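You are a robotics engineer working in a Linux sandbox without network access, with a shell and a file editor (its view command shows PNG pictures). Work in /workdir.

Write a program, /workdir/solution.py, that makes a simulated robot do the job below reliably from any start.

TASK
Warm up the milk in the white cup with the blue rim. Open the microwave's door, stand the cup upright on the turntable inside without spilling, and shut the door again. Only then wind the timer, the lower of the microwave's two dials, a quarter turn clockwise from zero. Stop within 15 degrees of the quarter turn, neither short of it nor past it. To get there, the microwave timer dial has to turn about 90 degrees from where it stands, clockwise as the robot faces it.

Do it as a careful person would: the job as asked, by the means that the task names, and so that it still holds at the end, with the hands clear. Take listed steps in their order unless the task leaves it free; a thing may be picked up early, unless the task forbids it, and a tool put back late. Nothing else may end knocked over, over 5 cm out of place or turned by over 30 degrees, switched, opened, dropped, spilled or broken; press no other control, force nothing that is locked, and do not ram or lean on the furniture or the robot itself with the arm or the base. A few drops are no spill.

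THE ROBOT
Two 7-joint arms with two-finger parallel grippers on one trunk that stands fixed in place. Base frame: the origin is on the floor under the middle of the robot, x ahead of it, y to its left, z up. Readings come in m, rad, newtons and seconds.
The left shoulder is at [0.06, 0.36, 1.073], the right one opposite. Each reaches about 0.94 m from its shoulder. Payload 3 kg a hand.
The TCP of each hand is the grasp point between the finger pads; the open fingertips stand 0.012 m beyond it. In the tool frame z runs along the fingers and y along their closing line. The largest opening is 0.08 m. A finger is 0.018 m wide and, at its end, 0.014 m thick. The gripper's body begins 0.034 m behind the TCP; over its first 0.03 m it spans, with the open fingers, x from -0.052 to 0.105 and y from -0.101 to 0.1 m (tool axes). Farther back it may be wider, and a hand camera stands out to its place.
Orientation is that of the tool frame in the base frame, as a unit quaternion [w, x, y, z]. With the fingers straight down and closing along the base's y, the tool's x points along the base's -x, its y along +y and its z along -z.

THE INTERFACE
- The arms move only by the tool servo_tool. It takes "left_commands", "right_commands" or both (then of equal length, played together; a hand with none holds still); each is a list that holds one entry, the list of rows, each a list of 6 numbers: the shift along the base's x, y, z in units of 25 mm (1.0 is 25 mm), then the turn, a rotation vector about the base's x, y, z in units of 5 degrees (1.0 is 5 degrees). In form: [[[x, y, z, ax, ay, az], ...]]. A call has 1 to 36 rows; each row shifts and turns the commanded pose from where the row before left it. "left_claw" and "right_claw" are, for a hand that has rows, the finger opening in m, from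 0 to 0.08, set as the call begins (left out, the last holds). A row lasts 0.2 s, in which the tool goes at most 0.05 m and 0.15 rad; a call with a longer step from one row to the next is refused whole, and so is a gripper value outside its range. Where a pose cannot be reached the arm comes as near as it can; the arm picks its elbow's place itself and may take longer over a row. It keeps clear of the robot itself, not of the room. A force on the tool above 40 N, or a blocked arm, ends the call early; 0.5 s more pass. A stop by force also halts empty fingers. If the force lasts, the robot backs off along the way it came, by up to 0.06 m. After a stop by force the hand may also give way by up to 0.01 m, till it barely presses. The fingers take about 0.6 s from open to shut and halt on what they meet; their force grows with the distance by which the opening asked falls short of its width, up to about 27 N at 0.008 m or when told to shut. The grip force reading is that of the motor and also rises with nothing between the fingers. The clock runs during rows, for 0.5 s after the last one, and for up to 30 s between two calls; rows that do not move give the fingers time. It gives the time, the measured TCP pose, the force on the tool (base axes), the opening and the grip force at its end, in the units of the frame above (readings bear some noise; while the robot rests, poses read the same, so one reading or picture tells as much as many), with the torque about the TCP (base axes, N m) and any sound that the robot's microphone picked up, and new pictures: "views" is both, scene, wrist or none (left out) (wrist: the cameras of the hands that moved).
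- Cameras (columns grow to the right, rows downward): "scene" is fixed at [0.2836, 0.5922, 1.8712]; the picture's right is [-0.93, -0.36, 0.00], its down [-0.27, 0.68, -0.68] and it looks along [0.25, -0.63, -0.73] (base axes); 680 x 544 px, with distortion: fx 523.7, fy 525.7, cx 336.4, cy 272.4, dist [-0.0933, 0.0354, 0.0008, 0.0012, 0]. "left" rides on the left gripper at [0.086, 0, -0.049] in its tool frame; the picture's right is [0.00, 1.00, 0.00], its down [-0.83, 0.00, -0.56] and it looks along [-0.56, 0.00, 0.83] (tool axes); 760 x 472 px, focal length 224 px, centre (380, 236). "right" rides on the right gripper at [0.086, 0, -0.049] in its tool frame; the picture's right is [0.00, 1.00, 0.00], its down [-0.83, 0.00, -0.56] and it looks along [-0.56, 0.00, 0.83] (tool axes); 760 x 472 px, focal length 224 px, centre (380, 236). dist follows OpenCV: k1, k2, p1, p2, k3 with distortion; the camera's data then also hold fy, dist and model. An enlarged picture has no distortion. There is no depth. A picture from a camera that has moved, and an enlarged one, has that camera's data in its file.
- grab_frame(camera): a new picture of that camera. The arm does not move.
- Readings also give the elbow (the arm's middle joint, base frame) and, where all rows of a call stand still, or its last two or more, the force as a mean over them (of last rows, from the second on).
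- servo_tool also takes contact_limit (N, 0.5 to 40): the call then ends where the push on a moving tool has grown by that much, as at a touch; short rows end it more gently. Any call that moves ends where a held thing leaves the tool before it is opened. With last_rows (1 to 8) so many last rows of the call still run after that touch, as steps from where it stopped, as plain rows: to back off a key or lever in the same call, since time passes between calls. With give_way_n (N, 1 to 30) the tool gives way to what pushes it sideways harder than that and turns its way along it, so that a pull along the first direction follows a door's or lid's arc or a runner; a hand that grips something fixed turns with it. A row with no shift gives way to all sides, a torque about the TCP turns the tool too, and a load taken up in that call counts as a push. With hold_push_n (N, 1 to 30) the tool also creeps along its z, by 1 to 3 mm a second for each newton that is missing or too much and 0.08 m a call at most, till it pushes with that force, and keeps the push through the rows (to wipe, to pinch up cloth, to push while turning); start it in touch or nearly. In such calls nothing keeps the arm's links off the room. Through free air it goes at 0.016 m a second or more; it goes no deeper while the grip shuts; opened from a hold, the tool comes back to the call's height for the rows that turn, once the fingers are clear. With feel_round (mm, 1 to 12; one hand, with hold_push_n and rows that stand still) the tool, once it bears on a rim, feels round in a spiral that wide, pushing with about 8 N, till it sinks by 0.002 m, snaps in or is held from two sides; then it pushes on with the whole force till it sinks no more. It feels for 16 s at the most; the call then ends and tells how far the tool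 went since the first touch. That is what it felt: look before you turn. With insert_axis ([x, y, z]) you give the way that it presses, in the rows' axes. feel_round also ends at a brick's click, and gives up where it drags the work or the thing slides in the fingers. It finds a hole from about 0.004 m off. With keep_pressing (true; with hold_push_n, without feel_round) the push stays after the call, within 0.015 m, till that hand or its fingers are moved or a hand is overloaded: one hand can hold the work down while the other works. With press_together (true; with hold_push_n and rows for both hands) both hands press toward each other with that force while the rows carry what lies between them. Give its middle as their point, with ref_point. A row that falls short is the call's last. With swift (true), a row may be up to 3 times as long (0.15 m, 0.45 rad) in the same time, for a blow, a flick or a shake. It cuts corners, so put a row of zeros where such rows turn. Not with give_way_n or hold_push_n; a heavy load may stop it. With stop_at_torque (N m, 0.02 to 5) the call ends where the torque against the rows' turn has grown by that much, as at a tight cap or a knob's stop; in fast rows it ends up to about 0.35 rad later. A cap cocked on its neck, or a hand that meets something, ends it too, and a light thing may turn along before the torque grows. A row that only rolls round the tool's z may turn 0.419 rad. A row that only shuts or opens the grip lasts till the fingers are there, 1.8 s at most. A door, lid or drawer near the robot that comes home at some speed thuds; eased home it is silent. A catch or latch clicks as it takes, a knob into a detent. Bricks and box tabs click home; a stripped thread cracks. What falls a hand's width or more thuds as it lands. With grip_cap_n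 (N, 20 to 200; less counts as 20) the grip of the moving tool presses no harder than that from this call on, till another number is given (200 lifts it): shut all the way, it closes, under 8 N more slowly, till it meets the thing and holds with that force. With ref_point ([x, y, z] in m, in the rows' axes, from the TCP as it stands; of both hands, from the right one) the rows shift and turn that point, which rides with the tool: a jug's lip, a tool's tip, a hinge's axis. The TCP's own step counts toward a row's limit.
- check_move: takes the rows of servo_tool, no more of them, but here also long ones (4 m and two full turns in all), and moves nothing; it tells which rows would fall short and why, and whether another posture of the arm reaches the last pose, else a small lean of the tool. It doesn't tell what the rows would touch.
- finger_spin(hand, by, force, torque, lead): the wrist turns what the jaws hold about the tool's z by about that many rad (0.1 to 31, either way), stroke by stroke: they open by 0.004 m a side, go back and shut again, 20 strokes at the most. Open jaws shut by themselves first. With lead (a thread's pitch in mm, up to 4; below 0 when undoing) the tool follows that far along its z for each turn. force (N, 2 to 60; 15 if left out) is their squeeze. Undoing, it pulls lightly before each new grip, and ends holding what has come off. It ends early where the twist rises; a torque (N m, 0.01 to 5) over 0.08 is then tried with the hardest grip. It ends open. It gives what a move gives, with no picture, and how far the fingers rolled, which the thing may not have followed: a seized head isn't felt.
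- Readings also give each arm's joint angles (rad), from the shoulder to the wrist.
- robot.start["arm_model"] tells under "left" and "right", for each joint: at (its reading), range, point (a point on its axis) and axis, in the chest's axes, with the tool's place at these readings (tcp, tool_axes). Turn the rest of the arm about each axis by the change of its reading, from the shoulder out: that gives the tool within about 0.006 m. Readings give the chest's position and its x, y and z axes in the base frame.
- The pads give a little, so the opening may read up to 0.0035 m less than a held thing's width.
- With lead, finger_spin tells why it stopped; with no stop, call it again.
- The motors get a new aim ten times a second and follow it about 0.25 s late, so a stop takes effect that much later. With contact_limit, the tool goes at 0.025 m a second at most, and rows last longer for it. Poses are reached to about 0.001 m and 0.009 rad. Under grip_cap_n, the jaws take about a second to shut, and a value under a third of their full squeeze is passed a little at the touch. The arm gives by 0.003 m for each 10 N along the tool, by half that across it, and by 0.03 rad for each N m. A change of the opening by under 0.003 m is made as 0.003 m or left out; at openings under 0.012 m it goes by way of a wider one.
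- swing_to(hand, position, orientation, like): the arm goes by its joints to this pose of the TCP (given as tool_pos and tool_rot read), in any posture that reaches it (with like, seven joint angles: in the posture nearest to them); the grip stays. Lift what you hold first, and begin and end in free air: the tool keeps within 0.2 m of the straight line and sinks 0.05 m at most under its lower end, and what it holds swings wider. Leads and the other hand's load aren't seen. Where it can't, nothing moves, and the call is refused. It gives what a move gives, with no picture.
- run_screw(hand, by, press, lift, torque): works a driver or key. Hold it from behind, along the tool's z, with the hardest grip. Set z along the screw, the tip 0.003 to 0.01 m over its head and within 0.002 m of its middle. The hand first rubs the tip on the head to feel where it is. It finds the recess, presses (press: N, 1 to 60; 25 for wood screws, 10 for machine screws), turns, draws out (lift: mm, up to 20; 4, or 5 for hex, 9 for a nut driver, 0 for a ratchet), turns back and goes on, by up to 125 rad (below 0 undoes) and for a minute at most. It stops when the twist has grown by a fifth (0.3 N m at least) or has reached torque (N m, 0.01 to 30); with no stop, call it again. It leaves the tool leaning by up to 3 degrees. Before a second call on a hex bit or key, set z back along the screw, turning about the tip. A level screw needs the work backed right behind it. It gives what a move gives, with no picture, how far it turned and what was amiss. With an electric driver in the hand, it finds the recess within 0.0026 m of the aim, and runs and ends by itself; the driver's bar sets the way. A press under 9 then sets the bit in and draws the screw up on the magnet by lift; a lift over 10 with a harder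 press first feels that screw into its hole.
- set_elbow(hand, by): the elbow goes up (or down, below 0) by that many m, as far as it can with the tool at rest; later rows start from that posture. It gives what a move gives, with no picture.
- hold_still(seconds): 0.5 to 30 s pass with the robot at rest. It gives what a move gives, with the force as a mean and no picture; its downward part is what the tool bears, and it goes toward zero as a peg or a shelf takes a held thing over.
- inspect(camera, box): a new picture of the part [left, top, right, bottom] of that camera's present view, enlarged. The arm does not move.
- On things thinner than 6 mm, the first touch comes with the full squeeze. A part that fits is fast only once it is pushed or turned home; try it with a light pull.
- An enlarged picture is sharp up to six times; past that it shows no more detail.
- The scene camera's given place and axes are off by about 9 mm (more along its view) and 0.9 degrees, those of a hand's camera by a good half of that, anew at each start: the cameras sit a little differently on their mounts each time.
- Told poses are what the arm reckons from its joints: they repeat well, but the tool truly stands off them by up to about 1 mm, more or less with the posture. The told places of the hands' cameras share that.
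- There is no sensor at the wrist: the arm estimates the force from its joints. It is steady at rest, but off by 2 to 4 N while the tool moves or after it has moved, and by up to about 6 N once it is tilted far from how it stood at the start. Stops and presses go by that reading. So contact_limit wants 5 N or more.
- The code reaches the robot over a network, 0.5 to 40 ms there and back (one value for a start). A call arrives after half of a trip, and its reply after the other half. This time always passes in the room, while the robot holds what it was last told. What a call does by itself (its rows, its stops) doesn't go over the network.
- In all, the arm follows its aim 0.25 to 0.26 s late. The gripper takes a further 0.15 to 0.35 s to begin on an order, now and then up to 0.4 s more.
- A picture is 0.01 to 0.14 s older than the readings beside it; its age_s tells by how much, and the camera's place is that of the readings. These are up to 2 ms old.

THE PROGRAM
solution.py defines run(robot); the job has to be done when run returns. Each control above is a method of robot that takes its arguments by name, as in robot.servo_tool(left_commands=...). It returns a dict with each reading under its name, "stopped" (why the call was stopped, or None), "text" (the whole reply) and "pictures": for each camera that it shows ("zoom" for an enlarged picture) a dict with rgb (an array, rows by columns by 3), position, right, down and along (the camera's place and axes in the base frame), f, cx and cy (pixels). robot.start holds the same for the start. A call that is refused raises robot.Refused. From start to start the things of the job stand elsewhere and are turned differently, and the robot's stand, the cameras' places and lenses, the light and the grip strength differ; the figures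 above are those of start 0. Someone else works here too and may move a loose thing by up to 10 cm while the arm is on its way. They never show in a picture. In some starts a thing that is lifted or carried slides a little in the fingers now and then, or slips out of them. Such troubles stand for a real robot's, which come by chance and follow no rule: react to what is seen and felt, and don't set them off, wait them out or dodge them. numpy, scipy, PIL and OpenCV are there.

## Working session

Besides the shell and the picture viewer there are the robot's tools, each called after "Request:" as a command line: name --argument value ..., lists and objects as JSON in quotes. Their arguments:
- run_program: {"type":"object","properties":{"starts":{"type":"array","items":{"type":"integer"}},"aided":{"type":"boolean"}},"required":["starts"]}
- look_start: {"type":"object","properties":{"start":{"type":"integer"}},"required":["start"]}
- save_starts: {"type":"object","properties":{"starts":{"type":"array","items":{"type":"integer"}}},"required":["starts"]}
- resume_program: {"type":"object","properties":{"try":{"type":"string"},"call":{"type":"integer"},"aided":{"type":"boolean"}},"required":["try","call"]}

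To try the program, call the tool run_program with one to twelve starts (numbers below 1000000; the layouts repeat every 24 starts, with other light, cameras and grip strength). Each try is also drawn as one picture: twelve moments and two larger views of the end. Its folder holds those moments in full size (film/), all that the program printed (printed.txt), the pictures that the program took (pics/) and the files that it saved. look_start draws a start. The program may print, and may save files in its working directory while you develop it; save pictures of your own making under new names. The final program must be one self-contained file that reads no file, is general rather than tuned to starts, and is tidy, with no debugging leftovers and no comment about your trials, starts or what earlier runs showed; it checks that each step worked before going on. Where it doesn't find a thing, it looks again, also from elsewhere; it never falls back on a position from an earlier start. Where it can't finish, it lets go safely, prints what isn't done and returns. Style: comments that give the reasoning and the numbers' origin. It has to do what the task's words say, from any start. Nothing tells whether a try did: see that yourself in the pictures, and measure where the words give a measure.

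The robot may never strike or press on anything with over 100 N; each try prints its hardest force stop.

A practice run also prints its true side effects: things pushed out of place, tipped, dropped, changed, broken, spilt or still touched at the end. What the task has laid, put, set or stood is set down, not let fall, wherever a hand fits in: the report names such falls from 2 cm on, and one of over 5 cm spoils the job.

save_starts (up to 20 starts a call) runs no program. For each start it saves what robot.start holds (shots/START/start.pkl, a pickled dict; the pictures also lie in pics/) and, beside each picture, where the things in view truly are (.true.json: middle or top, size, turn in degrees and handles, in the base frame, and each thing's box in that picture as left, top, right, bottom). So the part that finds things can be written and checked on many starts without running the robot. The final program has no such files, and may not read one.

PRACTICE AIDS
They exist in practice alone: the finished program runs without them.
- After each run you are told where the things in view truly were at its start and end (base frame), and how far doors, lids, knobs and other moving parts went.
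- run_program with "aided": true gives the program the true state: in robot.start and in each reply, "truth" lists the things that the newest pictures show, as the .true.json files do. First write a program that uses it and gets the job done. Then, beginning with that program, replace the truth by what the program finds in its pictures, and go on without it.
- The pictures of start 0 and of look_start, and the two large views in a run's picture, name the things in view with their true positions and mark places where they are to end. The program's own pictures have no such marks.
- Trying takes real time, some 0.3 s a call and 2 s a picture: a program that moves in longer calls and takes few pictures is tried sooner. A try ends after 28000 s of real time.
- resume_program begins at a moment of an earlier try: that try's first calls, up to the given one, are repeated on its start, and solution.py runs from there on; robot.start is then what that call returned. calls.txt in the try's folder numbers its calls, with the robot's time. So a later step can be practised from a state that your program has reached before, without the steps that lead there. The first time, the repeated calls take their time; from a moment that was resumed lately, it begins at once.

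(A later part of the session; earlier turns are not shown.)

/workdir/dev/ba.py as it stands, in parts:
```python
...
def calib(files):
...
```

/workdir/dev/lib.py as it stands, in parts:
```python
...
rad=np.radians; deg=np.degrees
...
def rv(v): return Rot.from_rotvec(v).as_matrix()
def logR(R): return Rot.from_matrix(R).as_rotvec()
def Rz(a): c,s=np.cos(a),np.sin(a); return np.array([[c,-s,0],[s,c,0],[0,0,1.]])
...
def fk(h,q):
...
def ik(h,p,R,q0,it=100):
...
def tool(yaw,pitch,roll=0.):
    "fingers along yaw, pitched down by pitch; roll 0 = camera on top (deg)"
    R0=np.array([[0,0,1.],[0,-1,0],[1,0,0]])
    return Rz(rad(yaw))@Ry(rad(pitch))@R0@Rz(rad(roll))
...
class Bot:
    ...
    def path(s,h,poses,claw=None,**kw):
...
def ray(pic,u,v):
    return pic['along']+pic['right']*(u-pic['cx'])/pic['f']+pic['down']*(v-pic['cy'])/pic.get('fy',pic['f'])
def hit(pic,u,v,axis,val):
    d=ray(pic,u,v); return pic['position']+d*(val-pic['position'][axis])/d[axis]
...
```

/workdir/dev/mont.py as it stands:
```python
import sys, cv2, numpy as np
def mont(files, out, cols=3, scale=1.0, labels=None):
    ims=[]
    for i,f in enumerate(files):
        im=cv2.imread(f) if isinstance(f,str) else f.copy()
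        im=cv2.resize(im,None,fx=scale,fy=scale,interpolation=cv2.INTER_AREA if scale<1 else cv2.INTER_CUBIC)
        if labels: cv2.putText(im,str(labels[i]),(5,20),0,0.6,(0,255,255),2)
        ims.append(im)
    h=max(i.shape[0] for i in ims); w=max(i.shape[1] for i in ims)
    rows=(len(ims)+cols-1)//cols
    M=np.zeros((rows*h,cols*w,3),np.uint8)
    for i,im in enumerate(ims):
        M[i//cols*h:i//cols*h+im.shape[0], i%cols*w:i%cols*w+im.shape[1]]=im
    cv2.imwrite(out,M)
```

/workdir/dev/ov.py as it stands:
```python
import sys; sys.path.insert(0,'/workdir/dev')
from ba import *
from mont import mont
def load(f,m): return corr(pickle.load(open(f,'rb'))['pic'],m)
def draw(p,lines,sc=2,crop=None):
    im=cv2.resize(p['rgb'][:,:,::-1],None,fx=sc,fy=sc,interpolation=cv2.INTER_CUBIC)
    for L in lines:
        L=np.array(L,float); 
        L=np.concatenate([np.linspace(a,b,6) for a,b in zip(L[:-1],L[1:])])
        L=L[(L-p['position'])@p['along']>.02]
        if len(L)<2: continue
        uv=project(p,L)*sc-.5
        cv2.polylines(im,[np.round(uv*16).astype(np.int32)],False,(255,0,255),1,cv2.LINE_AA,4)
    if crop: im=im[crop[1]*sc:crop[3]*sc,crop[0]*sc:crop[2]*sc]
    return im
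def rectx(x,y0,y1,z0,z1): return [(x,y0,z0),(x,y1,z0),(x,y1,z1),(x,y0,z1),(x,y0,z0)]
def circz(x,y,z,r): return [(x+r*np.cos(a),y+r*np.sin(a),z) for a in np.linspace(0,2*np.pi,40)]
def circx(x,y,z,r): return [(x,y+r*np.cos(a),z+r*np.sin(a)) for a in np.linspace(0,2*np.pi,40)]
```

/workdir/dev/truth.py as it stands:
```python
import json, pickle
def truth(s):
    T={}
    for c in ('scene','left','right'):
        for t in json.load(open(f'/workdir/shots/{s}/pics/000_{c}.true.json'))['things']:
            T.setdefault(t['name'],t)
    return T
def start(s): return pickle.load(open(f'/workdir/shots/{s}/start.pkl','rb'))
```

```bash
cd /workdir/runs/006_start0; python3 -c "
import sys; sys.path.insert(0,'/workdir/dev')
from mont import mont
mont(['d1.png','d1z1.png','d1z0.png','d3z0.png','d6z0.png','d5z0.png'],'/workdir/dev/m1.png',2,1.0)
mont(['h0z0.png','h1z0.png','h2z0.png','h3z0.png'],'/workdir/dev/m2.png',2,1.0)
"; cd /workdir; python3 -c "
import sys; sys.path.insert(0,'dev')
from ba import *
F=[f'runs/003_start0/{n}.pkl' for n in 'a0 a1 a1z a1z2 a2 a2z a3'.split()]+[f'runs/00{r}_start0/c{n}.pkl' for r in (5,) for n in range(4)]+glob.glob('runs/006_start0/d*.pkl')
np.save('dev/m_right0.npy',calib(F))
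"
```

```text
1280 2.3212613013316905 [ 0.1207  0.7195 -0.3554] [ 0.0014 -0.0008  0.005   0.    ] [0.0004 0.0002 0.0004 0.0001 0.0002 0.0003 0.003 ]
1004 0.7360931220995302 [ 0.0988  0.7891 -0.429 ] [ 0.0015 -0.0012  0.0069 -0.    ] [0.0003 0.0002 0.0004 0.0001 0.0001 0.0002 0.003 ]
830 0.44779255685297126 [ 0.1289  0.8001 -0.425 ] [ 0.0016 -0.001   0.0074 -0.    ] [0.0003 0.0002 0.0004 0.0001 0.0001 0.0002 0.003 ]
```

View /workdir/dev/m1.png

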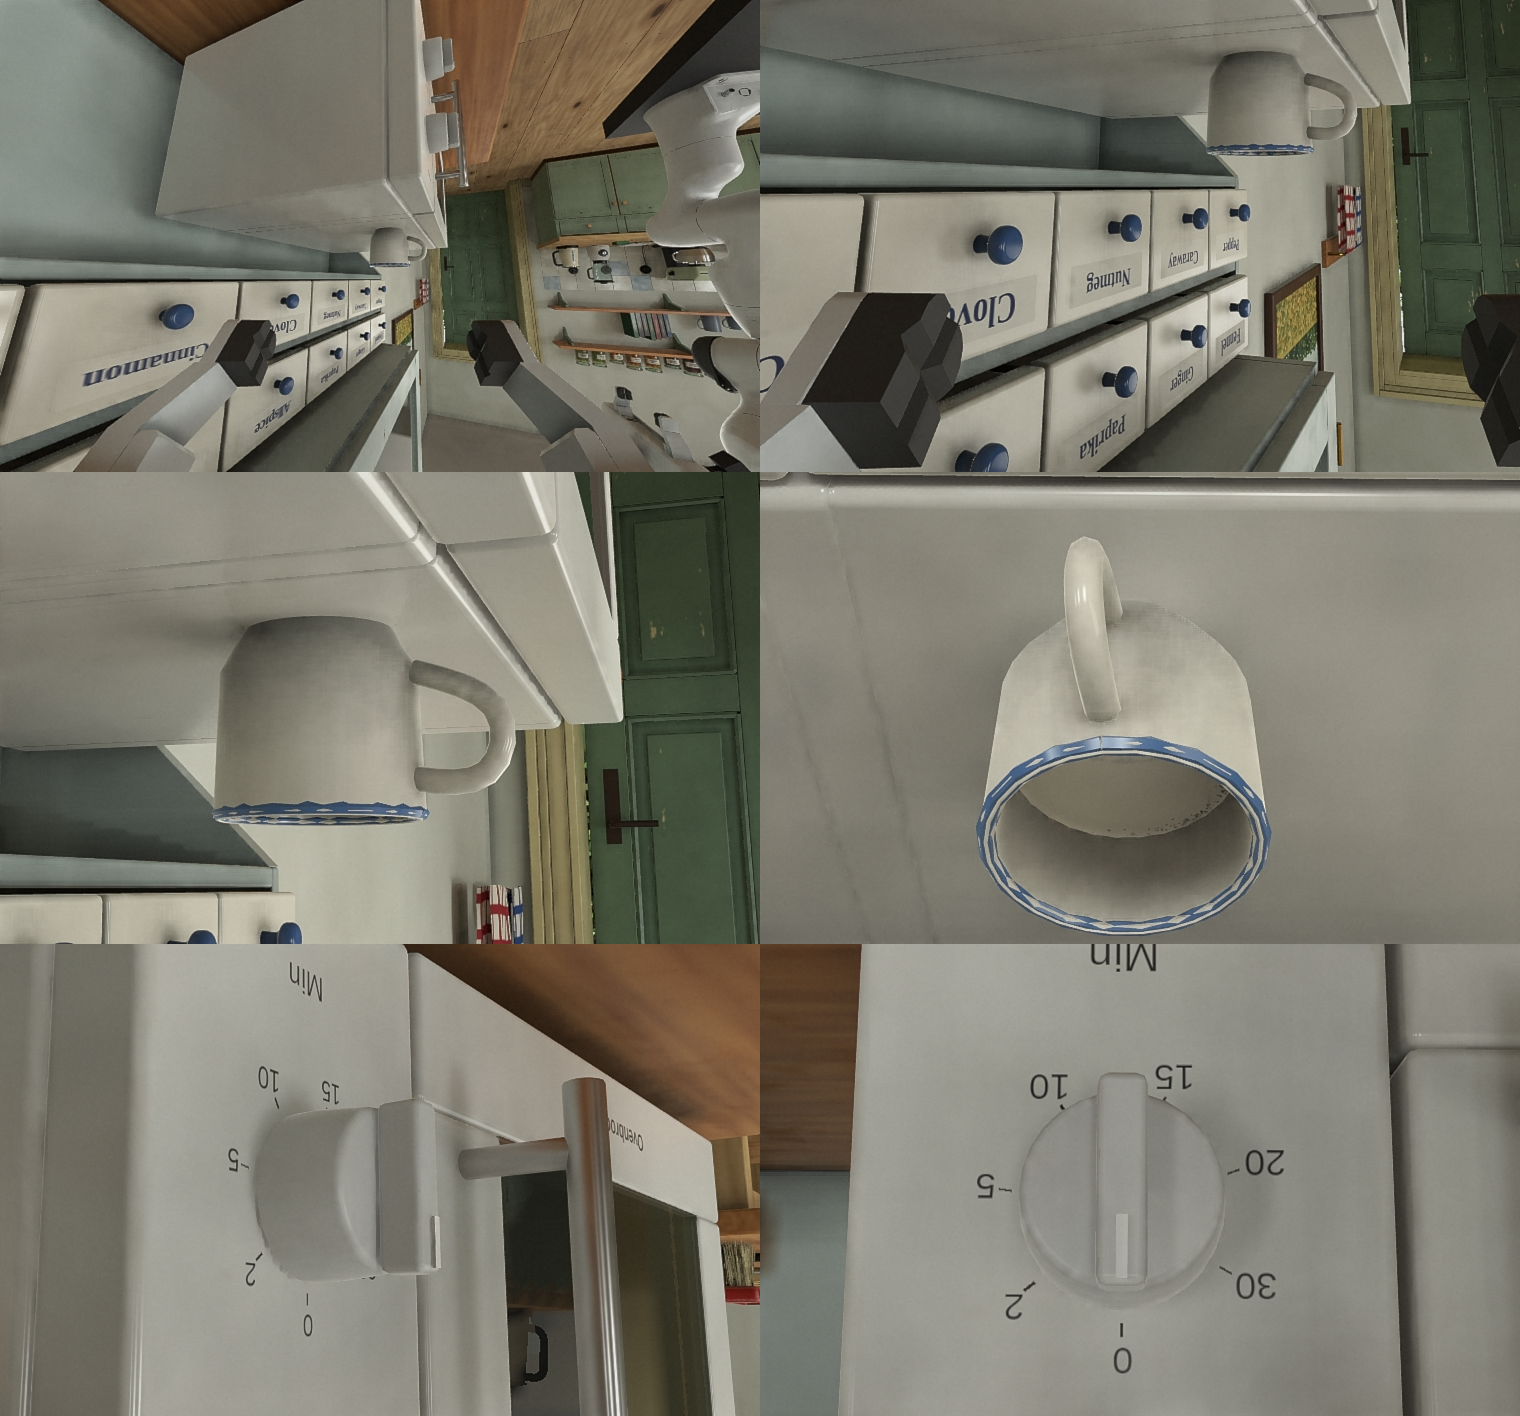

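View /workdir/dev/m2.png

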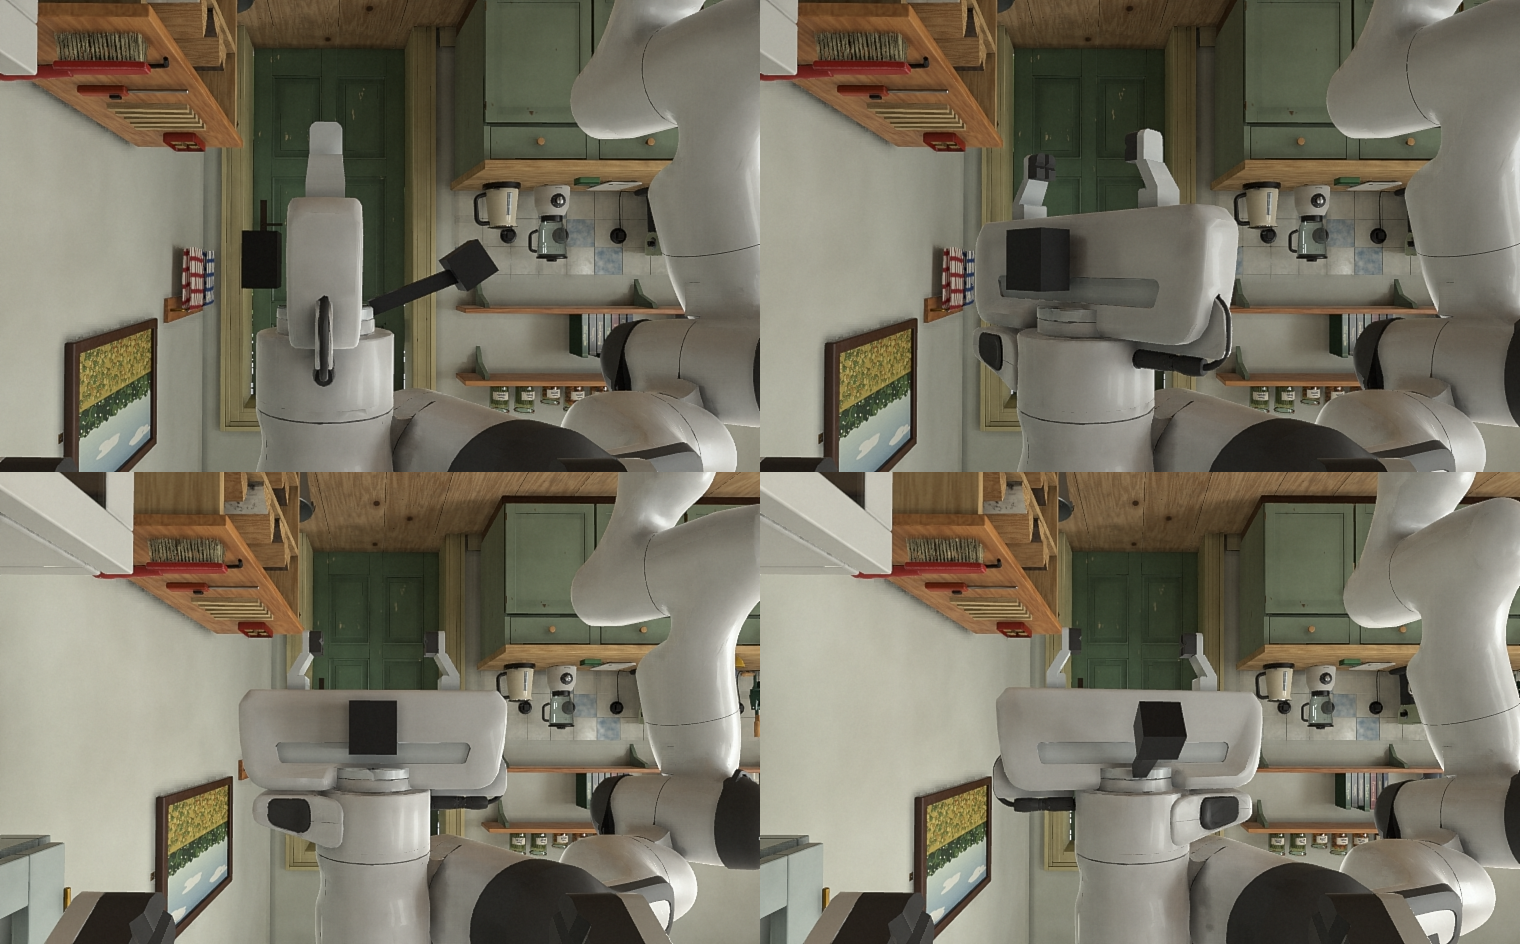

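```bash
cd /workdir; python3 -c "
import sys; sys.path.insert(0,'dev')
from ov import *
m=np.load('dev/m_right0.npy')
L=lambda n:load(f'runs/006_start0/{n}.pkl',m)
def plane(p,u,v,P0,n):
    d=ray(p,u,v); return p['position']+d*((np.array(P0)-p['position'])@n)/(d@n)
p=L('h0z0'); T=np.array([.4496,.1203,1.2203]); R=tool(0,90,180)
f=lambda u,v,y=0:((plane(p,u,v,T+R[:,1]*y,R[:,1])-T)@R).round(4)
print('cam',[f(u,v,-.012) for u,v in ((472,239),(498,268),(470,292),(446,262))],'stalk',f(370,306))
print('box',[f(u,v,-.016) for u,v in ((242,230),(277,230),(242,288))])
print('body',[f(u,v,-.09) for u,v in ((287,199),(361,199),(287,346))], 'l7',f(258,330),f(393,332),f(262,440),f(391,440))
print('finger',[f(u,v,-.054) for u,v in ((310,122),(342,122))])
p=L('h2z0'); R=tool(-90,90,180)
f=lambda u,v,x=0:((plane(p,u,v-472,T+R[:,0]*x,R[:,0])-T)@R).round(4)
print('box',f(349,701,-.052),f(397,754,-.052)); print('body',f(240,690,-.012),f(507,690,-.012),f(243,780,-.012))
print('knob7',f(253,800,-.015),f(256,824,-.015),f(330,848,-.02),'cable',f(507,790),f(490,810))
print('fing',f(303,632,-.009),f(323,632,-.009),f(303,655,-.009),f(289,672,-.009),f(287,689,-.009),f(303,672,-.009),f(322,655,-.009))
print('l7',f(317,860),f(430,860),f(320,940))
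# cup
p=L('d1z0'); n=Rz(rad(-172))@[0,1,0]; C=np.array([.762,-.054,1.13]); e=Rz(rad(-172))@[1,0,0]
def g(u,v): X=plane(p,u,v-472,C,n)-C; return (round(float(X@e),4),round(float(X[2]),4))
print('cup',[g(*a) for a in ((213,816),(430,814),(220,675),(411,661),(245,627),(388,625),(416,662),(416,682),(416,767),(416,793),(516,738),(490,738),(470,790),(500,770),(490,690),(455,668))])
p=L('d3z0'); print('rim',[hit(p,u-760,v-472,2,1.19) for u,v in ((977,838),(1270,835),(1125,936),(1105,745))],'handle',hit(p,1064-760,590-472,2,1.174),hit(p,1104-760,590-472,2,1.174))
p=L('d1z1'); print('knob',[hit(p,u-760,v,1,-.175) for u,v in ((1022,245),(975,243),(1005,226),(1005,265))],'pepper',hit(p,1251-760,212,1,.191),hit(p,1226-760,212,1,.191))
d1=L('d1'); print('cinn knob',hit(d1,195,316,1,-.297),hit(d1,180,303,1,-.297),hit(d1,180,330,1,-.297), hit(d1,161,316,1,-.297))
print('drawer front',hit(p,1055-760,193,1,-.114),hit(p,1050-760,330,1,-.114),'shelf',hit(p,1234-760,172,1,.252),'cupb',hit(p,1315-760,362,1,.26),hit(p,1335-760,372,1,.26))
p=L('d6z0'); print('dial',[hit(p,u,v-944,1,-.184) for u,v in ((437,1270),(432,1100),(380,1272),(380,1104),(300,1280))], 'bar',[hit(p,u,v-944,1,-.099) for u,v in ((563,1082),(606,1082),(515,1145),(515,1175))])
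p=L('d5z0'); print('dial',[hit(p,u-760,v-944,0,x) for u,v,x in ((1020,1190,.676),(1225,1190,.676),(1097,1190,.664),(1147,1190,.664),(1122,1073,.664),(1122,1285,.664),(1116,1214,.664),(1128,1278,.664))])
a3=load('runs/003_start0/a3.pkl',m); d4=L('d4'); d2=L('d2')
mont([draw(d4,[],1),draw(d2,[],1)],'dev/m1.png',2)
"
```

```text
cam [array([ 0.0913, -0.012 , -0.0491]), array([ 0.1076, -0.012 , -0.0672]), array([ 0.09  , -0.012 , -0.0823]), array([ 0.075 , -0.012 , -0.0636])] stalk [ 0.0283  0.     -0.0921]
box [array([-0.0522, -0.016 , -0.0442]), array([-0.0305, -0.016 , -0.0441]), array([-0.052, -0.016, -0.08 ])]
body [array([-0.0185, -0.09  , -0.0342]), array([ 0.017 , -0.09  , -0.0341]), array([-0.0182, -0.09  , -0.1044])] l7 [-0.0442  0.     -0.1078] [ 0.0433  0.     -0.1089] [-0.0413  0.     -0.1787] [ 0.0421  0.     -0.1787]
finger [array([-0.0089, -0.054 ,  0.0126]), array([ 0.0086, -0.054 ,  0.0127])]
box [-0.052   0.0163 -0.0451] [-0.052  -0.0155 -0.08  ]
body [-0.012   0.1007 -0.0342] [-0.012  -0.1003 -0.0335] [-0.012   0.098  -0.1017]
knob7 [-0.015   0.0896 -0.1162] [-0.015   0.0873 -0.134 ] [-0.02    0.0318 -0.1504] cable [-0.     -0.1039 -0.1104] [-0.     -0.0906 -0.126 ]
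fing [-0.009   0.0541  0.0104] [-0.009   0.0389  0.0104] [-0.009   0.054  -0.0071] [-0.009   0.0646 -0.0201] [-0.009  0.066 -0.033] [-0.009   0.054  -0.0201] [-0.009   0.0396 -0.0071]
l7 [-0.      0.0439 -0.1649] [-0.     -0.0438 -0.1649] [-0.      0.0413 -0.2267]
cup [(-0.0545, 0.0587), (0.0216, 0.0602), (-0.0522, 0.0111), (0.0167, 0.0123), (-0.0426, -0.0047), (0.0092, -0.0), (0.0183, 0.0128), (0.0181, 0.0191), (0.0175, 0.0457), (0.0172, 0.0536), (0.0491, 0.0385), (0.0412, 0.038), (0.0344, 0.0534), (0.0439, 0.0478), (0.0417, 0.0235), (0.0309, 0.0158)]
rim [array([ 0.7733, -0.0868,  1.19  ]), array([ 0.7721, -0.0186,  1.19  ]), array([ 0.8114, -0.0527,  1.19  ]), array([ 0.7435, -0.0564,  1.19  ])] handle [ 0.7163 -0.0642  1.174 ] [ 0.7162 -0.0562  1.174 ]
knob [array([ 0.8571, -0.175 ,  1.2388]), array([ 0.8846, -0.175 ,  1.2387]), array([ 0.8676, -0.175 ,  1.2303]), array([ 0.866 , -0.175 ,  1.2482])] pepper [0.8595 0.191  1.2384] [0.8875 0.191  1.2388]
cinn knob [ 0.8494 -0.297   1.2376] [ 0.8679 -0.297   1.2292] [ 0.8631 -0.297   1.248 ] [ 0.8875 -0.297   1.2395]
drawer front [ 0.8843 -0.114   1.2156] [ 0.8826 -0.114   1.2913] shelf [0.8996 0.252  1.1953] cupb [0.8098 0.26   1.3987] [0.7884 0.26   1.4067]
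dial [array([ 0.6583, -0.184 ,  0.9756]), array([ 0.6583, -0.184 ,  0.9388]), array([ 0.6722, -0.184 ,  0.9755]), array([ 0.6714, -0.184 ,  0.9377]), array([ 0.6938, -0.184 ,  0.9765])] bar [array([ 0.6608, -0.099 ,  0.9154]), array([ 0.6485, -0.099 ,  0.9175]), array([ 0.6763, -0.099 ,  0.9323]), array([ 0.6767, -0.099 ,  0.9413])]
dial [array([ 0.676 , -0.2026,  0.9567]), array([ 0.676 , -0.1643,  0.9565]), array([ 0.664 , -0.1879,  0.9592]), array([ 0.664 , -0.1791,  0.9591]), array([ 0.664 , -0.1836,  0.9377]), array([ 0.664 , -0.1834,  0.976 ]), array([ 0.664 , -0.1845,  0.9635]), array([ 0.664 , -0.1824,  0.9748])]
```

View /workdir/dev/m1.png

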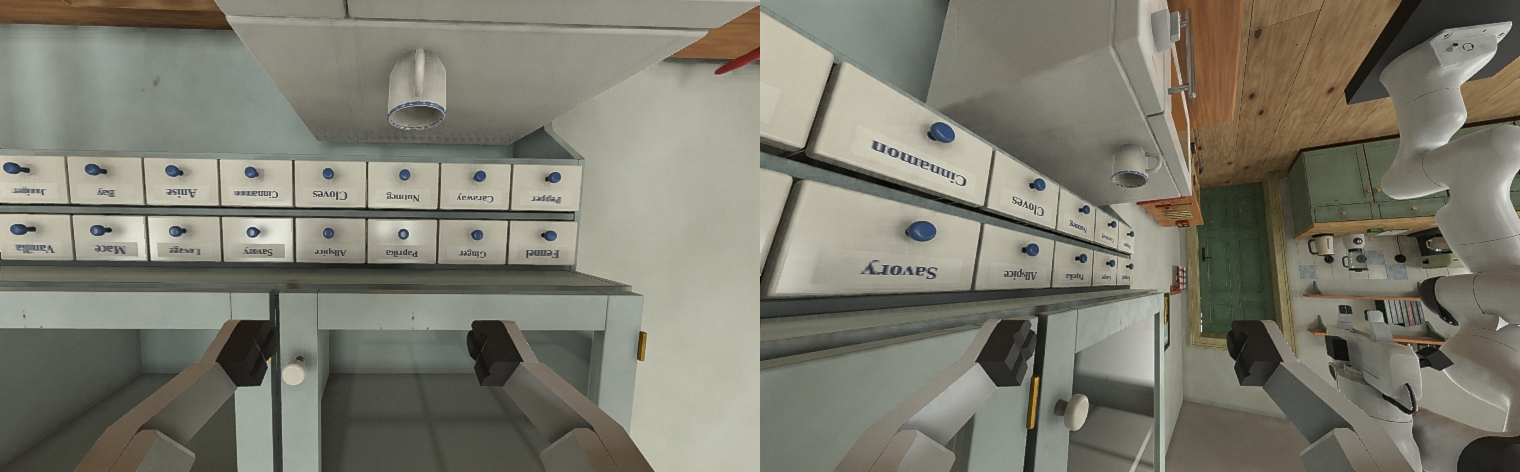

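```bash
cd /workdir
python3 -c "
import sys; sys.path.insert(0,'dev')
from lib import *
def sim(h,q,p1,R1,n=60):
    q=np.array(q); p0,R0=fk(h,q)[:2]; w=logR(R1@R0.T)
    for k in range(1,n+1):
        q2=ik(h,p0+(np.array(p1)-p0)*k/n,rv(w*k/n)@R0,q)
        if q2 is None: print('fail',k); return q
        q=q2
    return q
print(sim('right',[0.614,-0.166,-0.356,2.515,-1.546,0.227,1.695],[.62,-.30,1.02],tool(50,45,180)),[1.59,-1.119,-1.597,2.37,-1.087,0.464,-0.241])
print(sim('right',[0.822, -0.34, -0.241, 2.037, -0.974, 0.684, 1.091],[.55,-.184,1.03],tool(0,45,180)),[0.614, -0.166, -0.356, 2.515, -1.546, 0.227, 1.695])
print(sim('right',[0.225, -0.464, -0.12, 2.337, 0.185, 0.592, -0.367],[.70,-.33,1.24],tool(70,45,180)),[0.431, 0.159, -0.646, 1.618, 0.897, 1.367, -1.604])
print(sim('right',[1.59,-1.119,-1.597,2.37,-1.087,0.464,-0.241],[.45,-.25,1.25],tool(70,45,180)),[1.401, -1.367, -0.859, 2.445, -0.6, 1.089, -0.377])
print(sim('right',[0.382, 0.103, -0.634, 1.3, 0.836, 1.618, -1.363],[.66,-.05,1.36],tool(0,70,180)),[0.784, 0.344, -0.375, 0.972, -0.019, 1.527, 0.449])
print(sim('right',[0.557, 0.658, 0.269, 2.068, -2.468, 1.613, -0.41],[.58,-.12,.96],tool(10,-15)),[0.419, 0.342, 0.138, 2.555, -2.794, 1.613, -0.133])
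print(sim('left',[0.358, -0.326, 0.164, 2.032, 0.052, 1.435, 0.506],[.45,.12,1.22],tool(-45,90,180)),[0.456, -0.325, 0.08, 2.033, 0.026, 1.433, -0.264])
piv=np.array([.692,.218,1.07])
def pose(a,rel=0,pitch=55): return piv+Rz(-rad(a))@np.array([-.038,-.317,0]), tool(-a+rel,pitch,180)
q=np.array([0.326, 0.361, 0.442, 1.772, -0.827, 0.677, 1.171])
for a in range(7,93):
    q=ik('left',*pose(a),q)
    if a in (30,60,92): print(a,q)
print([0.178, -0.058, 0.538, 2.36, -0.346, 0.241, 0.503],[0.764, -0.525, -0.073, 2.798, 0.473, 0.319, -0.728],[0.642, -0.86, -0.62, 2.808, 0.178, 1.002, -1.515])
"
```

```text
fail 19
[ 0.6322 -0.0321 -0.5498  2.3199 -2.1389 -0.1348  2.006 ] [1.59, -1.119, -1.597, 2.37, -1.087, 0.464, -0.241]
[ 0.6209 -0.1658 -0.3602  2.5141 -1.5415  0.2282  1.689 ] [0.614, -0.166, -0.356, 2.515, -1.546, 0.227, 1.695]
[ 0.429   0.151  -0.637   1.6272  0.8919  1.3538 -1.6059] [0.431, 0.159, -0.646, 1.618, 0.897, 1.367, -1.604]
[ 1.4012 -1.3662 -0.8602  2.4453 -0.5997  1.0884 -0.3805] [1.401, -1.367, -0.859, 2.445, -0.6, 1.089, -0.377]
[ 0.7495  0.3488 -0.3242  0.9591 -0.0436  1.5361  0.4555] [0.784, 0.344, -0.375, 0.972, -0.019, 1.527, 0.449]
[ 0.4275  0.3455  0.1308  2.5524 -2.7909  1.6176 -0.13  ] [0.419, 0.342, 0.138, 2.555, -2.794, 1.613, -0.133]
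[ 0.4602 -0.3233  0.0772  2.0329  0.0247  1.4312 -0.2553] [0.456, -0.325, 0.08, 2.033, 0.026, 1.433, -0.264]
30 [ 0.1783 -0.0562  0.5365  2.3559 -0.3546  0.248   0.5176]
60 [ 0.8023 -0.5661 -0.1416  2.8227  0.4412  0.3388 -0.7639]
92 [ 0.6621 -0.8726 -0.6397  2.8097  0.1521  0.9959 -1.4918]
[0.178, -0.058, 0.538, 2.36, -0.346, 0.241, 0.503] [0.764, -0.525, -0.073, 2.798, 0.473, 0.319, -0.728] [0.642, -0.86, -0.62, 2.808, 0.178, 1.002, -1.515]
```

```bash
cd /workdir; mkdir -p src
cat > src/10_base.py <<'E'
import cv2
import numpy as np
from scipy.optimize import least_squares
from scipy.spatial.transform import Rotation

rad, deg = np.radians, np.degrees
HANDS = ("left", "right")
UP = np.array([0.0, 0.0, 1.0])


class Stuck(Exception):
    """A step cannot be done; the text says why."""


def turn(axis, angle):
    """Rotation matrices about the x, y or z axis, for one angle (rad) or an array of them."""
    i, j = {"x": (1, 2), "y": (2, 0), "z": (0, 1)}[axis]
    m = np.broadcast_to(np.eye(3), np.shape(angle) + (3, 3)).copy()
    m[..., i, i] = m[..., j, j] = np.cos(angle)
    m[..., j, i] = np.sin(angle)
    m[..., i, j] = -np.sin(angle)
    return m


def apply(m, v):
    return (m @ np.asarray(v, float)[..., None])[..., 0]


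def inverse(m):
    return np.swapaxes(m, -1, -2)


def rotvec(m):
    return Rotation.from_matrix(m.reshape(-1, 3, 3)).as_rotvec().reshape(m.shape[:-1])


def matrix(v):
    return Rotation.from_rotvec(np.reshape(v, (-1, 3))).as_matrix().reshape(np.shape(v) + (3,))


def wrap(degrees):
    return (degrees + 180.0) % 360.0 - 180.0


def grid(*axes):
    """All combinations of the given values, one a row."""
    return np.stack(np.meshgrid(*axes, indexing="ij"), -1).reshape(-1, len(axes)).astype(float)


def aim(yaw, pitch, roll=0.0):
    """Tool orientation, in degrees: fingers along yaw, tipped down by pitch, closing level.
    Roll 0 has the camera on top of the hand, roll 180 under it."""
    level = np.array([[0.0, 0.0, 1.0], [0.0, -1.0, 0.0], [1.0, 0.0, 0.0]])
    return turn("z", rad(yaw)) @ turn("y", rad(pitch)) @ level @ turn("z", rad(roll))


def line(p0, r0, p1, r1, n):
    """n poses that lead evenly from one pose to another, the first one left out."""
    t = np.arange(1, n + 1).reshape((n,) + (1,) * np.ndim(p0)) / n
    return p0 + t * (p1 - p0), matrix(t * rotvec(r1 @ inverse(r0))) @ r0


def through(poses, steps):
    """A path through several poses, with steps[i] poses on the i-th leg."""
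    legs = [(poses[0][0][None], poses[0][1][None])]
    legs += [line(*a, *b, n) for a, b, n in zip(poses, poses[1:], steps)]
    return np.concatenate([p for p, _ in legs]), np.concatenate([r for _, r in legs])


E
cat > src/20_shapes.py <<'E'
# ---------------------------------------------------------------------------------------------
# The things' own measures (m), triangulated from enlarged hand-camera pictures.
# Oven frame: the origin is on the floor under the door's hinge; x leads into the microwave,
# y to the left as one faces it, z up. The shut door's outer face is the plane x = 0.
# ---------------------------------------------------------------------------------------------
ROOF_Z = 1.130
BAR = np.array([-0.038, -0.317])          # the door's upright handle bar
BAR_WIDTH, BAR_TOP = 0.012, 1.086
TIMER = np.array([0.0, -0.402, 0.957])    # the lower dial's axis where it leaves the panel
DIAL_WIDTH = 0.038
PLATE = np.array([0.180, -0.181, 0.912])  # middle of the turntable's top
PLATE_RADIUS = 0.135
CUP_WIDTH, CUP_HEIGHT, RIM_RADIUS = 0.065, 0.060, 0.034
# The middle line of the cup's handle, as (distance from the cup's axis, height); it is 8 mm thick.
HANDLE = np.array([(0.035, 0.0495), (0.043, 0.0502), (0.051, 0.0493), (0.058, 0.0452), (0.061, 0.038),
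                   (0.0595, 0.031), (0.055, 0.0255), (0.048, 0.0205), (0.041, 0.0175), (0.035, 0.016)])
HANDLE_RADIUS = 0.004

# Obstacles as boxes: x from, to, y from, to, z from, to.
FIXED = np.array([
    (0.028, 0.37, -0.456, 0.000, 1.100, ROOF_Z),   # roof
    (0.028, 0.37, -0.456, 0.000, 0.865, 0.900),    # cavity floor
    (0.028, 0.37, -0.031, 0.000, 0.865, ROOF_Z),   # left wall
    (0.028, 0.37, -0.456, -0.331, 0.865, ROOF_Z),  # right wall and works
    (0.000, 0.03, -0.456, -0.345, 0.865, ROOF_Z),  # control panel
    (0.325, 0.37, -0.456, 0.000, 0.865, ROOF_Z),   # back wall
    (0.045, 0.32, -0.316, -0.046, 0.865, 0.914),   # turntable
    (-0.036, 0.0, -0.426, -0.378, 1.030, 1.078),   # power dial
    (-0.150, 0.50, -1.450, 0.070, 0.000, 0.866),   # the dresser's lower part
    (0.194, 0.50, -1.450, 0.045, 1.213, 2.300),    # spice drawers
    (0.203, 0.50, -1.450, 0.060, 1.196, 2.300),    # their shelf
    (0.088, 0.50, -1.450, 0.070, 1.395, 2.300),    # cupboard
    (0.050, 0.10, -1.450, 0.070, 1.440, 1.560),    # its knobs
    (0.200, 0.50, 0.030, 0.070, 0.865, 1.400),     # the dresser's side
    (0.050, 0.50, -0.950, -0.460, 0.865, 0.940),   # things that lie on the counter
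    (-0.080, 0.50, -1.450, -0.950, 0.865, 1.400),  # tall things at its far end
    (0.000, 0.60, 0.300, 1.500, 0.000, 1.020),     # rack beside the dresser
    (0.400, 0.60, -2.000, 2.000, 0.000, 2.300),    # wall
    (0.167, 0.20, -1.450, -0.017, 1.324, 1.346),   # upper row of drawer knobs
] + [(0.167, 0.20, y - 0.010, y + 0.010, 1.228, 1.250) for y in -0.027 - 0.122 * np.arange(5)])
TIMER_BOX = np.array([(-0.034, 0.0, -0.421, -0.383, 0.938, 0.976)])
DOOR_BOX = np.array([(0.0, 0.028, -0.344, 0.0, 0.876, 1.127)])
BAR_BOX = np.array([(-0.044, 0.0, -0.323, -0.311, 0.916, BAR_TOP)])

# The hand in its tool frame, as boxes: the figures of the robot's description, completed from
# pictures that one hand took of the other.
HAND_BOXES = np.array([
    (-0.019, 0.019, -0.101, 0.101, -0.110, -0.034),   # body
    (-0.052, -0.019, -0.016, 0.016, -0.080, -0.044),  # block opposite the camera
    (0.075, 0.096, -0.012, 0.012, -0.082, -0.049),    # camera
    (0.090, 0.108, -0.012, 0.012, -0.078, -0.060),
    (0.019, 0.080, -0.006, 0.006, -0.100, -0.064),    # its stalk
])
CAMERA_AT = np.array([0.086, 0.0, -0.049])
CAMERA_LOOKS = np.array([-0.563, 0.0, 0.826])
FULL_OPEN = 0.08


def finger_boxes(gap):
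    """Both fingers at this opening: a 14 mm tip on a root that stands 12 mm farther out."""
    y = gap / 2
    return np.array([box for s in (1, -1) for box in (
        (-0.009, 0.009, *sorted((s * y, s * (y + 0.015))), -0.010, 0.012),
        (-0.010, 0.010, *sorted((s * (y + 0.004), s * (y + 0.026))), -0.034, -0.010))])


def box_distance(points, boxes):
    """Distance from each point to the nearest box; inside a box it is negative."""
    points = points.astype(np.float32)
    x, y, z = (np.ascontiguousarray(points[..., k]) for k in range(3))
    best = np.full(x.shape, 9.0, np.float32)
    for x0, x1, y0, y1, z0, z1 in boxes.astype(np.float32):
        a, b, c = np.maximum(x0 - x, x - x1), np.maximum(y0 - y, y - y1), np.maximum(z0 - z, z - z1)
        inside = np.minimum(np.maximum(np.maximum(a, b), c), 0)
        outside = np.sqrt(np.maximum(a, 0) ** 2 + np.maximum(b, 0) ** 2 + np.maximum(c, 0) ** 2)
        np.minimum(best, inside + outside, out=best)
    return best


def skin(boxes, spacing=0.02):
    """Points on the boxes' faces; the spacing is that of the smallest obstacle, a drawer knob."""
    out = []
    for box in boxes.reshape(-1, 3, 2):
        g = grid(*(np.linspace(a, b, int(np.ceil((b - a) / spacing - 0.1)) + 1) for a, b in box))
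        out.append(g[(np.isclose(g, box[:, 0]) | np.isclose(g, box[:, 1])).any(1)])
    return np.concatenate(out)


def ring(radius, z, n):
    a = np.arange(n) * 2 * np.pi / n
    return np.stack([radius * np.cos(a), radius * np.sin(a), np.full(n, z)], 1)


def handle_line(heading):
    """The middle line of the cup's handle from the cup's foot, for headings in degrees."""
    flat = np.insert(HANDLE, 1, 0.0, axis=1)
    return flat @ inverse(turn("z", rad(heading)))


class Oven:
    """Where the microwave stands in the base frame, and how far its door is open (degrees)."""

    def __init__(self, x, y, z, yaw):
        self.origin, self.yaw, self.door = np.array([x, y, z]), yaw, 0.0
        self.axes = turn("z", rad(yaw))

    def to_base(self, points):
        return points @ self.axes.T + self.origin

    def to_oven(self, points):
        return (points - self.origin) @ self.axes

    def pose(self, p, r):
        """A pose of the oven frame, in the base frame."""
        return self.to_base(p), self.axes @ r


def door_axes(angle):
    """The door swings clockwise as seen from above."""
    return turn("z", -rad(angle))


def room_distance(points, door, bar=True, timer=True):
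    """Distance to the furniture from sets of points (..., n, 3) of the oven frame. The bar and
    the timer are left out for fingers that are meant to touch them."""
    fixed = np.concatenate([FIXED, TIMER_BOX]) if timer else FIXED
    leaf = np.concatenate([DOOR_BOX, BAR_BOX]) if bar else DOOR_BOX
    return np.minimum(box_distance(points, fixed), box_distance(points @ door_axes(door), leaf))


def cup_distance(points, foot):
    """Distance to an upright cylinder that holds the cup with its handle turned any way."""
    d = points - foot
    out = np.linalg.norm(d[..., :2], axis=-1) - (HANDLE[:, 0].max() + HANDLE_RADIUS)
    over = np.abs(d[..., 2] - CUP_HEIGHT / 2) - CUP_HEIGHT / 2
    return np.hypot(np.maximum(out, 0), np.maximum(over, 0))


E
cat > src/30_arm.py <<'E'
# ---------------------------------------------------------------------------------------------
# The arms. The robot keeps clear of itself but not of the room, so every motion is tried on
# this model first.
# ---------------------------------------------------------------------------------------------
# From each joint to the next with all readings zero, as robot.start["arm_model"] gives it.
# The joints turn about z and y by turns; the left arm is the right one's mirror image.
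LINKS = np.array([(0, 0, 0), (0, 0, 0), (0, 0, 0.316), (0.0825, 0, 0), (-0.0825, 0, 0.384),
                  (0, 0, 0), (-0.088, 0, 0), (0, 0, 0.207)])
# Balls (x, y, z, radius) that cover each link of the right arm in its joint's frame; the last
# set is in the tool frame.
BALLS = [
    [(0, 0, -0.28, 0.10), (0, 0, -0.19, 0.07), (0, -0.02, -0.10, 0.065), (0, -0.07, 0, 0.065)],
    [(0, 0.07, 0, 0.065), (0, 0.03, 0.075, 0.065), (0, 0, 0.14, 0.06), (0, 0, 0.195, 0.06)],
    [(0, 0, -0.07, 0.06), (0.04, 0.03, -0.035, 0.06), (0.0825, 0.055, 0, 0.062)],
    [(0, -0.055, 0, 0.062), (-0.04, -0.03, 0.035, 0.06), (-0.0825, 0, 0.075, 0.06),
     (-0.0825, 0, 0.12, 0.058)],
    [(0, 0, -0.22, 0.058), (0, 0.03, -0.185, 0.055), (0, 0.06, -0.145, 0.046), (0, 0.08, -0.105, 0.042),
     (0, 0.085, -0.07, 0.042), (0, 0.085, -0.035, 0.044), (0, 0.082, 0, 0.052), (0, 0.045, 0, 0.05)],
    [(0, -0.005, 0, 0.052), (-0.045, -0.005, -0.005, 0.055), (-0.088, 0, -0.042, 0.049),
     (-0.088, 0, -0.01, 0.047), (-0.088, 0, 0.018, 0.046)],
    [(0, 0, -0.165, 0.046), (0, 0, -0.145, 0.046), (0, 0, -0.125, 0.046), (0, -0.05, -0.128, 0.03),
     (0, -0.072, -0.124, 0.024), (0, 0.06, -0.122, 0.014), (0, 0.09, -0.12, 0.016)],
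]
# A rough cover of the open hand, for moves through free air.
HAND_BALLS = ([(0, y, z, 0.031) for y in np.linspace(-0.082, 0.082, 6) for z in (-0.052, -0.09)]
              + [(0.09, 0, -0.066, 0.023), (0.05, 0, -0.08, 0.02), (-0.036, 0, -0.062, 0.028)]
              + [(0, y, z, 0.018) for y in (-0.052, 0, 0.052) for z in (0.0, -0.022)])
# The robot's own plinth and the post between its arms, in the base frame.
STAND = np.array([(-0.20, 0.20, -0.52, 0.52, 0.0, 0.745), (-0.20, 0.02, -0.06, 0.06, 0.0, 1.50)])


class Arm:
    def __init__(self, side, start):
        model = start["arm_model"][side]
        self.side = side
        self.mirror = np.sign(model["axis"][0][2])
        self.shoulder = np.add(start["chest position"], model["point"][0])
        self.low, self.high = np.array(model["range"]).T
        flip = np.array([1, self.mirror, 1, 1])
        self.balls = [np.array(b, float) * flip for b in BALLS]
        self.hand_balls = np.array(HAND_BALLS)

    def frames(self, q):
        """Places (..., 8, 3) and axes (..., 8, 3, 3) of the seven joints and the tool."""
        p, r = np.broadcast_to(self.shoulder, q.shape[:-1] + (3,)), np.eye(3)
        places, axes = [], []
        for i, link in enumerate(LINKS):
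            p = p + r @ link
            if i < 7:
                r = r @ (turn("y", q[..., i]) if i % 2 else turn("z", self.mirror * q[..., i]))
            places.append(p)
            axes.append(r)
        return np.stack(places, -2), np.stack(axes, -3)

    def tool(self, q):
        places, axes = self.frames(q)
        return places[..., 7, :], axes[..., 7, :, :]

    def solve(self, q, p, r, rounds):
        """Joint angles for a tool pose by least-motion steps from q, and the error left (m;
        0.3 m of lever for a turn). The robot's own servo moves its elbow in this way too."""
        for k in range(rounds + 1):
            places, axes = self.frames(q)
            error = np.concatenate([p - places[..., 7, :],
                                    0.3 * rotvec(r @ inverse(axes[..., 7, :, :]))], -1)
            if k == rounds:
                return q, np.linalg.norm(error, axis=-1)
            spin = np.stack([axes[..., i, :, 1] if i % 2 else self.mirror * axes[..., i, :, 2]
                             for i in range(7)], -2)
            jt = np.concatenate([np.cross(spin, places[..., 7:, :] - places[..., :7, :]), 0.3 * spin], -1)
            dq = apply(jt, np.linalg.solve(inverse(jt) @ jt + 2e-4 * np.eye(6), error[..., None])[..., 0])
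            dq *= np.minimum(1, 0.4 / (np.abs(dq).max(-1, keepdims=True) + 1e-9))
            q = np.clip(q + dq, self.low, self.high)

    def slack(self, q):
        """How far (rad) the nearest joint is from the end of its range."""
        return np.minimum(q - self.low, self.high - q).min(-1)

    def postures(self, p, r, each, rng):
        """Ways to reach the poses (n, ...), from random beginnings: pose numbers and joints."""
        index = np.repeat(np.arange(len(p)), each)
        q = rng.uniform(self.low, self.high, (len(index), 7))
        q[:, :4] = rng.uniform((-1.6, -1.0, -1.6, 0.8), (1.6, 1.5, 1.6, 2.8), (len(index), 4))
        q, error = self.solve(q, p[index], r[index], 22)
        good = (error < 5e-4) & (self.slack(q) > 0.05)
        return index[good], q[good]

    def cover(self, q, hand=False):
        """Middles (..., n, 3) and radii of the balls round the arm."""
        places, axes = self.frames(q)
        sets = list(zip((0, 1, 2, 3, 4, 5, 7), self.balls)) + ([(7, self.hand_balls)] if hand else [])
        middles = [places[..., i, None, :] + b[:, :3] @ inverse(axes[..., i, :, :]) for i, b in sets]
        return np.concatenate(middles, -2), np.concatenate([b[:, 3] for _, b in sets])


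def ball_gap(a, ra, b, rb):
    """The least gap between two sets of balls."""
    square = (a ** 2).sum(-1)[..., :, None] + (b ** 2).sum(-1)[..., None, :] - 2 * a @ inverse(b)
    return (np.sqrt(np.maximum(square, 0)) - ra[:, None] - rb).min((-1, -2))


E
cat > dev/layouts.py <<'E'
import sys; sys.path.insert(0,'/workdir/dev')
from truth import *
import numpy as np
def layout(s):
    T=truth(s); t=T['microwave timer dial']; yaw=np.degrees(np.arctan2(t['axis'][1],t['axis'][0])); D=T['microwave door']; c=T['coffee cup']
    a=np.radians(c['yaw']); axis=np.array(c['centre'])-.016*np.array([np.cos(a),np.sin(a),0]); axis[2]=1.13
    return (D['pivot'][0],D['pivot'][1],0.,float(yaw)),axis,c['yaw']-yaw
E
cat src/10_base.py src/20_shapes.py src/30_arm.py > dev/core.py; python3 -c "
import sys,time; sys.path.insert(0,'dev')
from core import *; from layouts import *
np.set_printoptions(precision=2,suppress=True,linewidth=160)
rng=np.random.default_rng(0)
hp=skin(np.concatenate([HAND_BOXES,finger_boxes(.08)])); print(len(hp))
seen=set()
for s in range(24):
    o,cup,hd=layout(s)
    if o in seen: continue
    seen.add(o); O=Oven(*o); st=start(s); t=time.time()
    for h in HANDS:
        A=Arm(h,st); out=[]
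        for short in (0,.03,.06):
            G=grid(np.arange(-40,41,10),(15,20,25),(-.04,-.02,0,.02,.04))
            r=aim(G[:,0],G[:,1]); p=PLATE+np.c_[np.full(len(G),-short),G[:,2],np.full(len(G),.055)]
            c=room_distance(p[:,None]+hp@inverse(r),98).min(1); k=c>.008
            G,p,r=G[k],p[k],r[k]
            i,q=A.postures(*O.pose(p,r),12,rng)
            if not len(i): out.append('-'); continue
            m,rr=A.cover(q); c=(room_distance(O.to_oven(m),98)-rr).min(1); sc=np.minimum(c,A.slack(q)*.15)
            b=sc.argmax(); out.append('%.3f/%.2f %s n=%d'%(c[b],A.slack(q)[b],G[i[b]],(sc>.015).sum()))
        print(s,o[0],o[1],round(o[3]),h,out)
print(time.time()-t)
"
```

```text
270
0 0.692 0.218 0 left ['0.028/0.41 [20.   15.    0.04] n=11', '0.040/0.42 [20.   15.    0.04] n=19', '0.044/0.93 [30.   15.    0.04] n=39']
0 0.692 0.218 0 right ['0.030/0.40 [-20.    15.    -0.04] n=28', '0.040/0.70 [-20.    15.    -0.04] n=53', '0.050/0.82 [-10.    15.    -0.02] n=67']
1 0.618 0.219 45 left ['-0.031/0.30 [-20.    15.    -0.04] n=0', '-0.040/0.35 [10.   15.    0.02] n=0', '-0.044/0.88 [-10.    15.    -0.02] n=0']
1 0.618 0.219 45 right ['-', '-', '0.048/0.36 [20.   15.    0.04] n=7']
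2 0.692 0.418 0 left ['0.027/0.35 [30.   15.    0.04] n=1', '0.039/0.36 [30.   15.    0.04] n=12', '0.042/0.88 [30.   15.    0.04] n=37']
2 0.692 0.418 0 right ['-', '-', '-']
3 0.792 -0.082 0 left ['-', '-', '-']
3 0.792 -0.082 0 right ['0.032/0.26 [-20.    15.    -0.04] n=29', '0.037/0.27 [-20.    15.    -0.02] n=37', '0.048/0.81 [-20.    15.    -0.04] n=52']
5 0.692 0.318 0 left ['0.023/0.18 [ 0.   15.   -0.02] n=2', '0.039/0.41 [30.   15.    0.04] n=28', '0.044/1.06 [30.   15.    0.04] n=40']
5 0.692 0.318 0 right ['-0.004/0.12 [ 0.   15.   -0.04] n=0', '0.040/0.45 [-10.    15.    -0.02] n=19', '0.050/0.53 [-10.    15.    -0.02] n=51']
7 0.742 0.368 0 left ['0.028/0.34 [20.   15.    0.02] n=2', '0.038/0.39 [30.   15.    0.04] n=19', '0.044/0.96 [30.   15.    0.04] n=29']
7 0.742 0.368 0 right ['-', '-', '-']
9 0.692 0.118 0 left ['-0.012/0.20 [ 0.   15.    0.04] n=0', '0.013/0.32 [20.   15.    0.02] n=0', '0.036/0.53 [10. 15.  0.] n=10']
9 0.692 0.118 0 right ['0.031/0.37 [-20.    15.    -0.04] n=11', '0.040/0.31 [-10.    15.    -0.02] n=39', '0.050/0.46 [-10.    15.    -0.02] n=63']
11 0.792 0.518 0 left ['0.022/0.46 [30.   15.    0.04] n=19', '0.033/0.31 [20.   15.    0.04] n=25', '0.044/0.87 [30.   15.    0.04] n=41']
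11 0.792 0.518 0 right ['-', '-', '-']
13 0.692 0.168 0 left ['0.012/0.32 [10.   15.    0.04] n=0', '0.038/0.44 [30.   15.    0.04] n=10', '0.037/0.54 [20.   15.    0.02] n=20']
13 0.692 0.168 0 right ['0.031/0.35 [-10.  15.   0.] n=17', '0.040/0.56 [-20.    15.    -0.04] n=44', '0.050/0.68 [-10.    15.    -0.02] n=68']
15 0.547 0.361 45 left ['0.003/0.84 [20.   15.    0.04] n=0', '0.014/0.59 [10.   15.   -0.02] n=0', '0.028/0.57 [30.   15.    0.04] n=12']
15 0.547 0.361 45 right ['-', '-', '-']
16 0.618 0.361 45 left ['-0.016/0.73 [20. 15.  0.] n=0', '-0.010/0.69 [40.   15.    0.04] n=0', '0.001/0.15 [10. 15.  0.] n=0']
16 0.618 0.361 45 right ['-', '-', '-']
20 0.742 0.268 0 left ['0.025/0.47 [20.   15.    0.02] n=4', '0.039/0.46 [30.   15.    0.04] n=15', '0.048/0.41 [20.   15.    0.04] n=18']
20 0.742 0.268 0 right ['-', '0.026/0.36 [-10.    15.    -0.04] n=6', '0.050/0.55 [-10.    15.    -0.02] n=48']
22 0.742 0.168 0 left ['-0.013/0.05 [ 0.   15.    0.04] n=0', '0.013/0.19 [20.   15.    0.02] n=0', '0.045/0.45 [20.   15.    0.04] n=17']
22 0.742 0.168 0 right ['0.032/0.37 [-10.  15.   0.] n=21', '0.040/0.44 [-10.    15.    -0.02] n=46', '0.050/0.58 [-10.    15.    -0.02] n=77']
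0.1625807285308838
```

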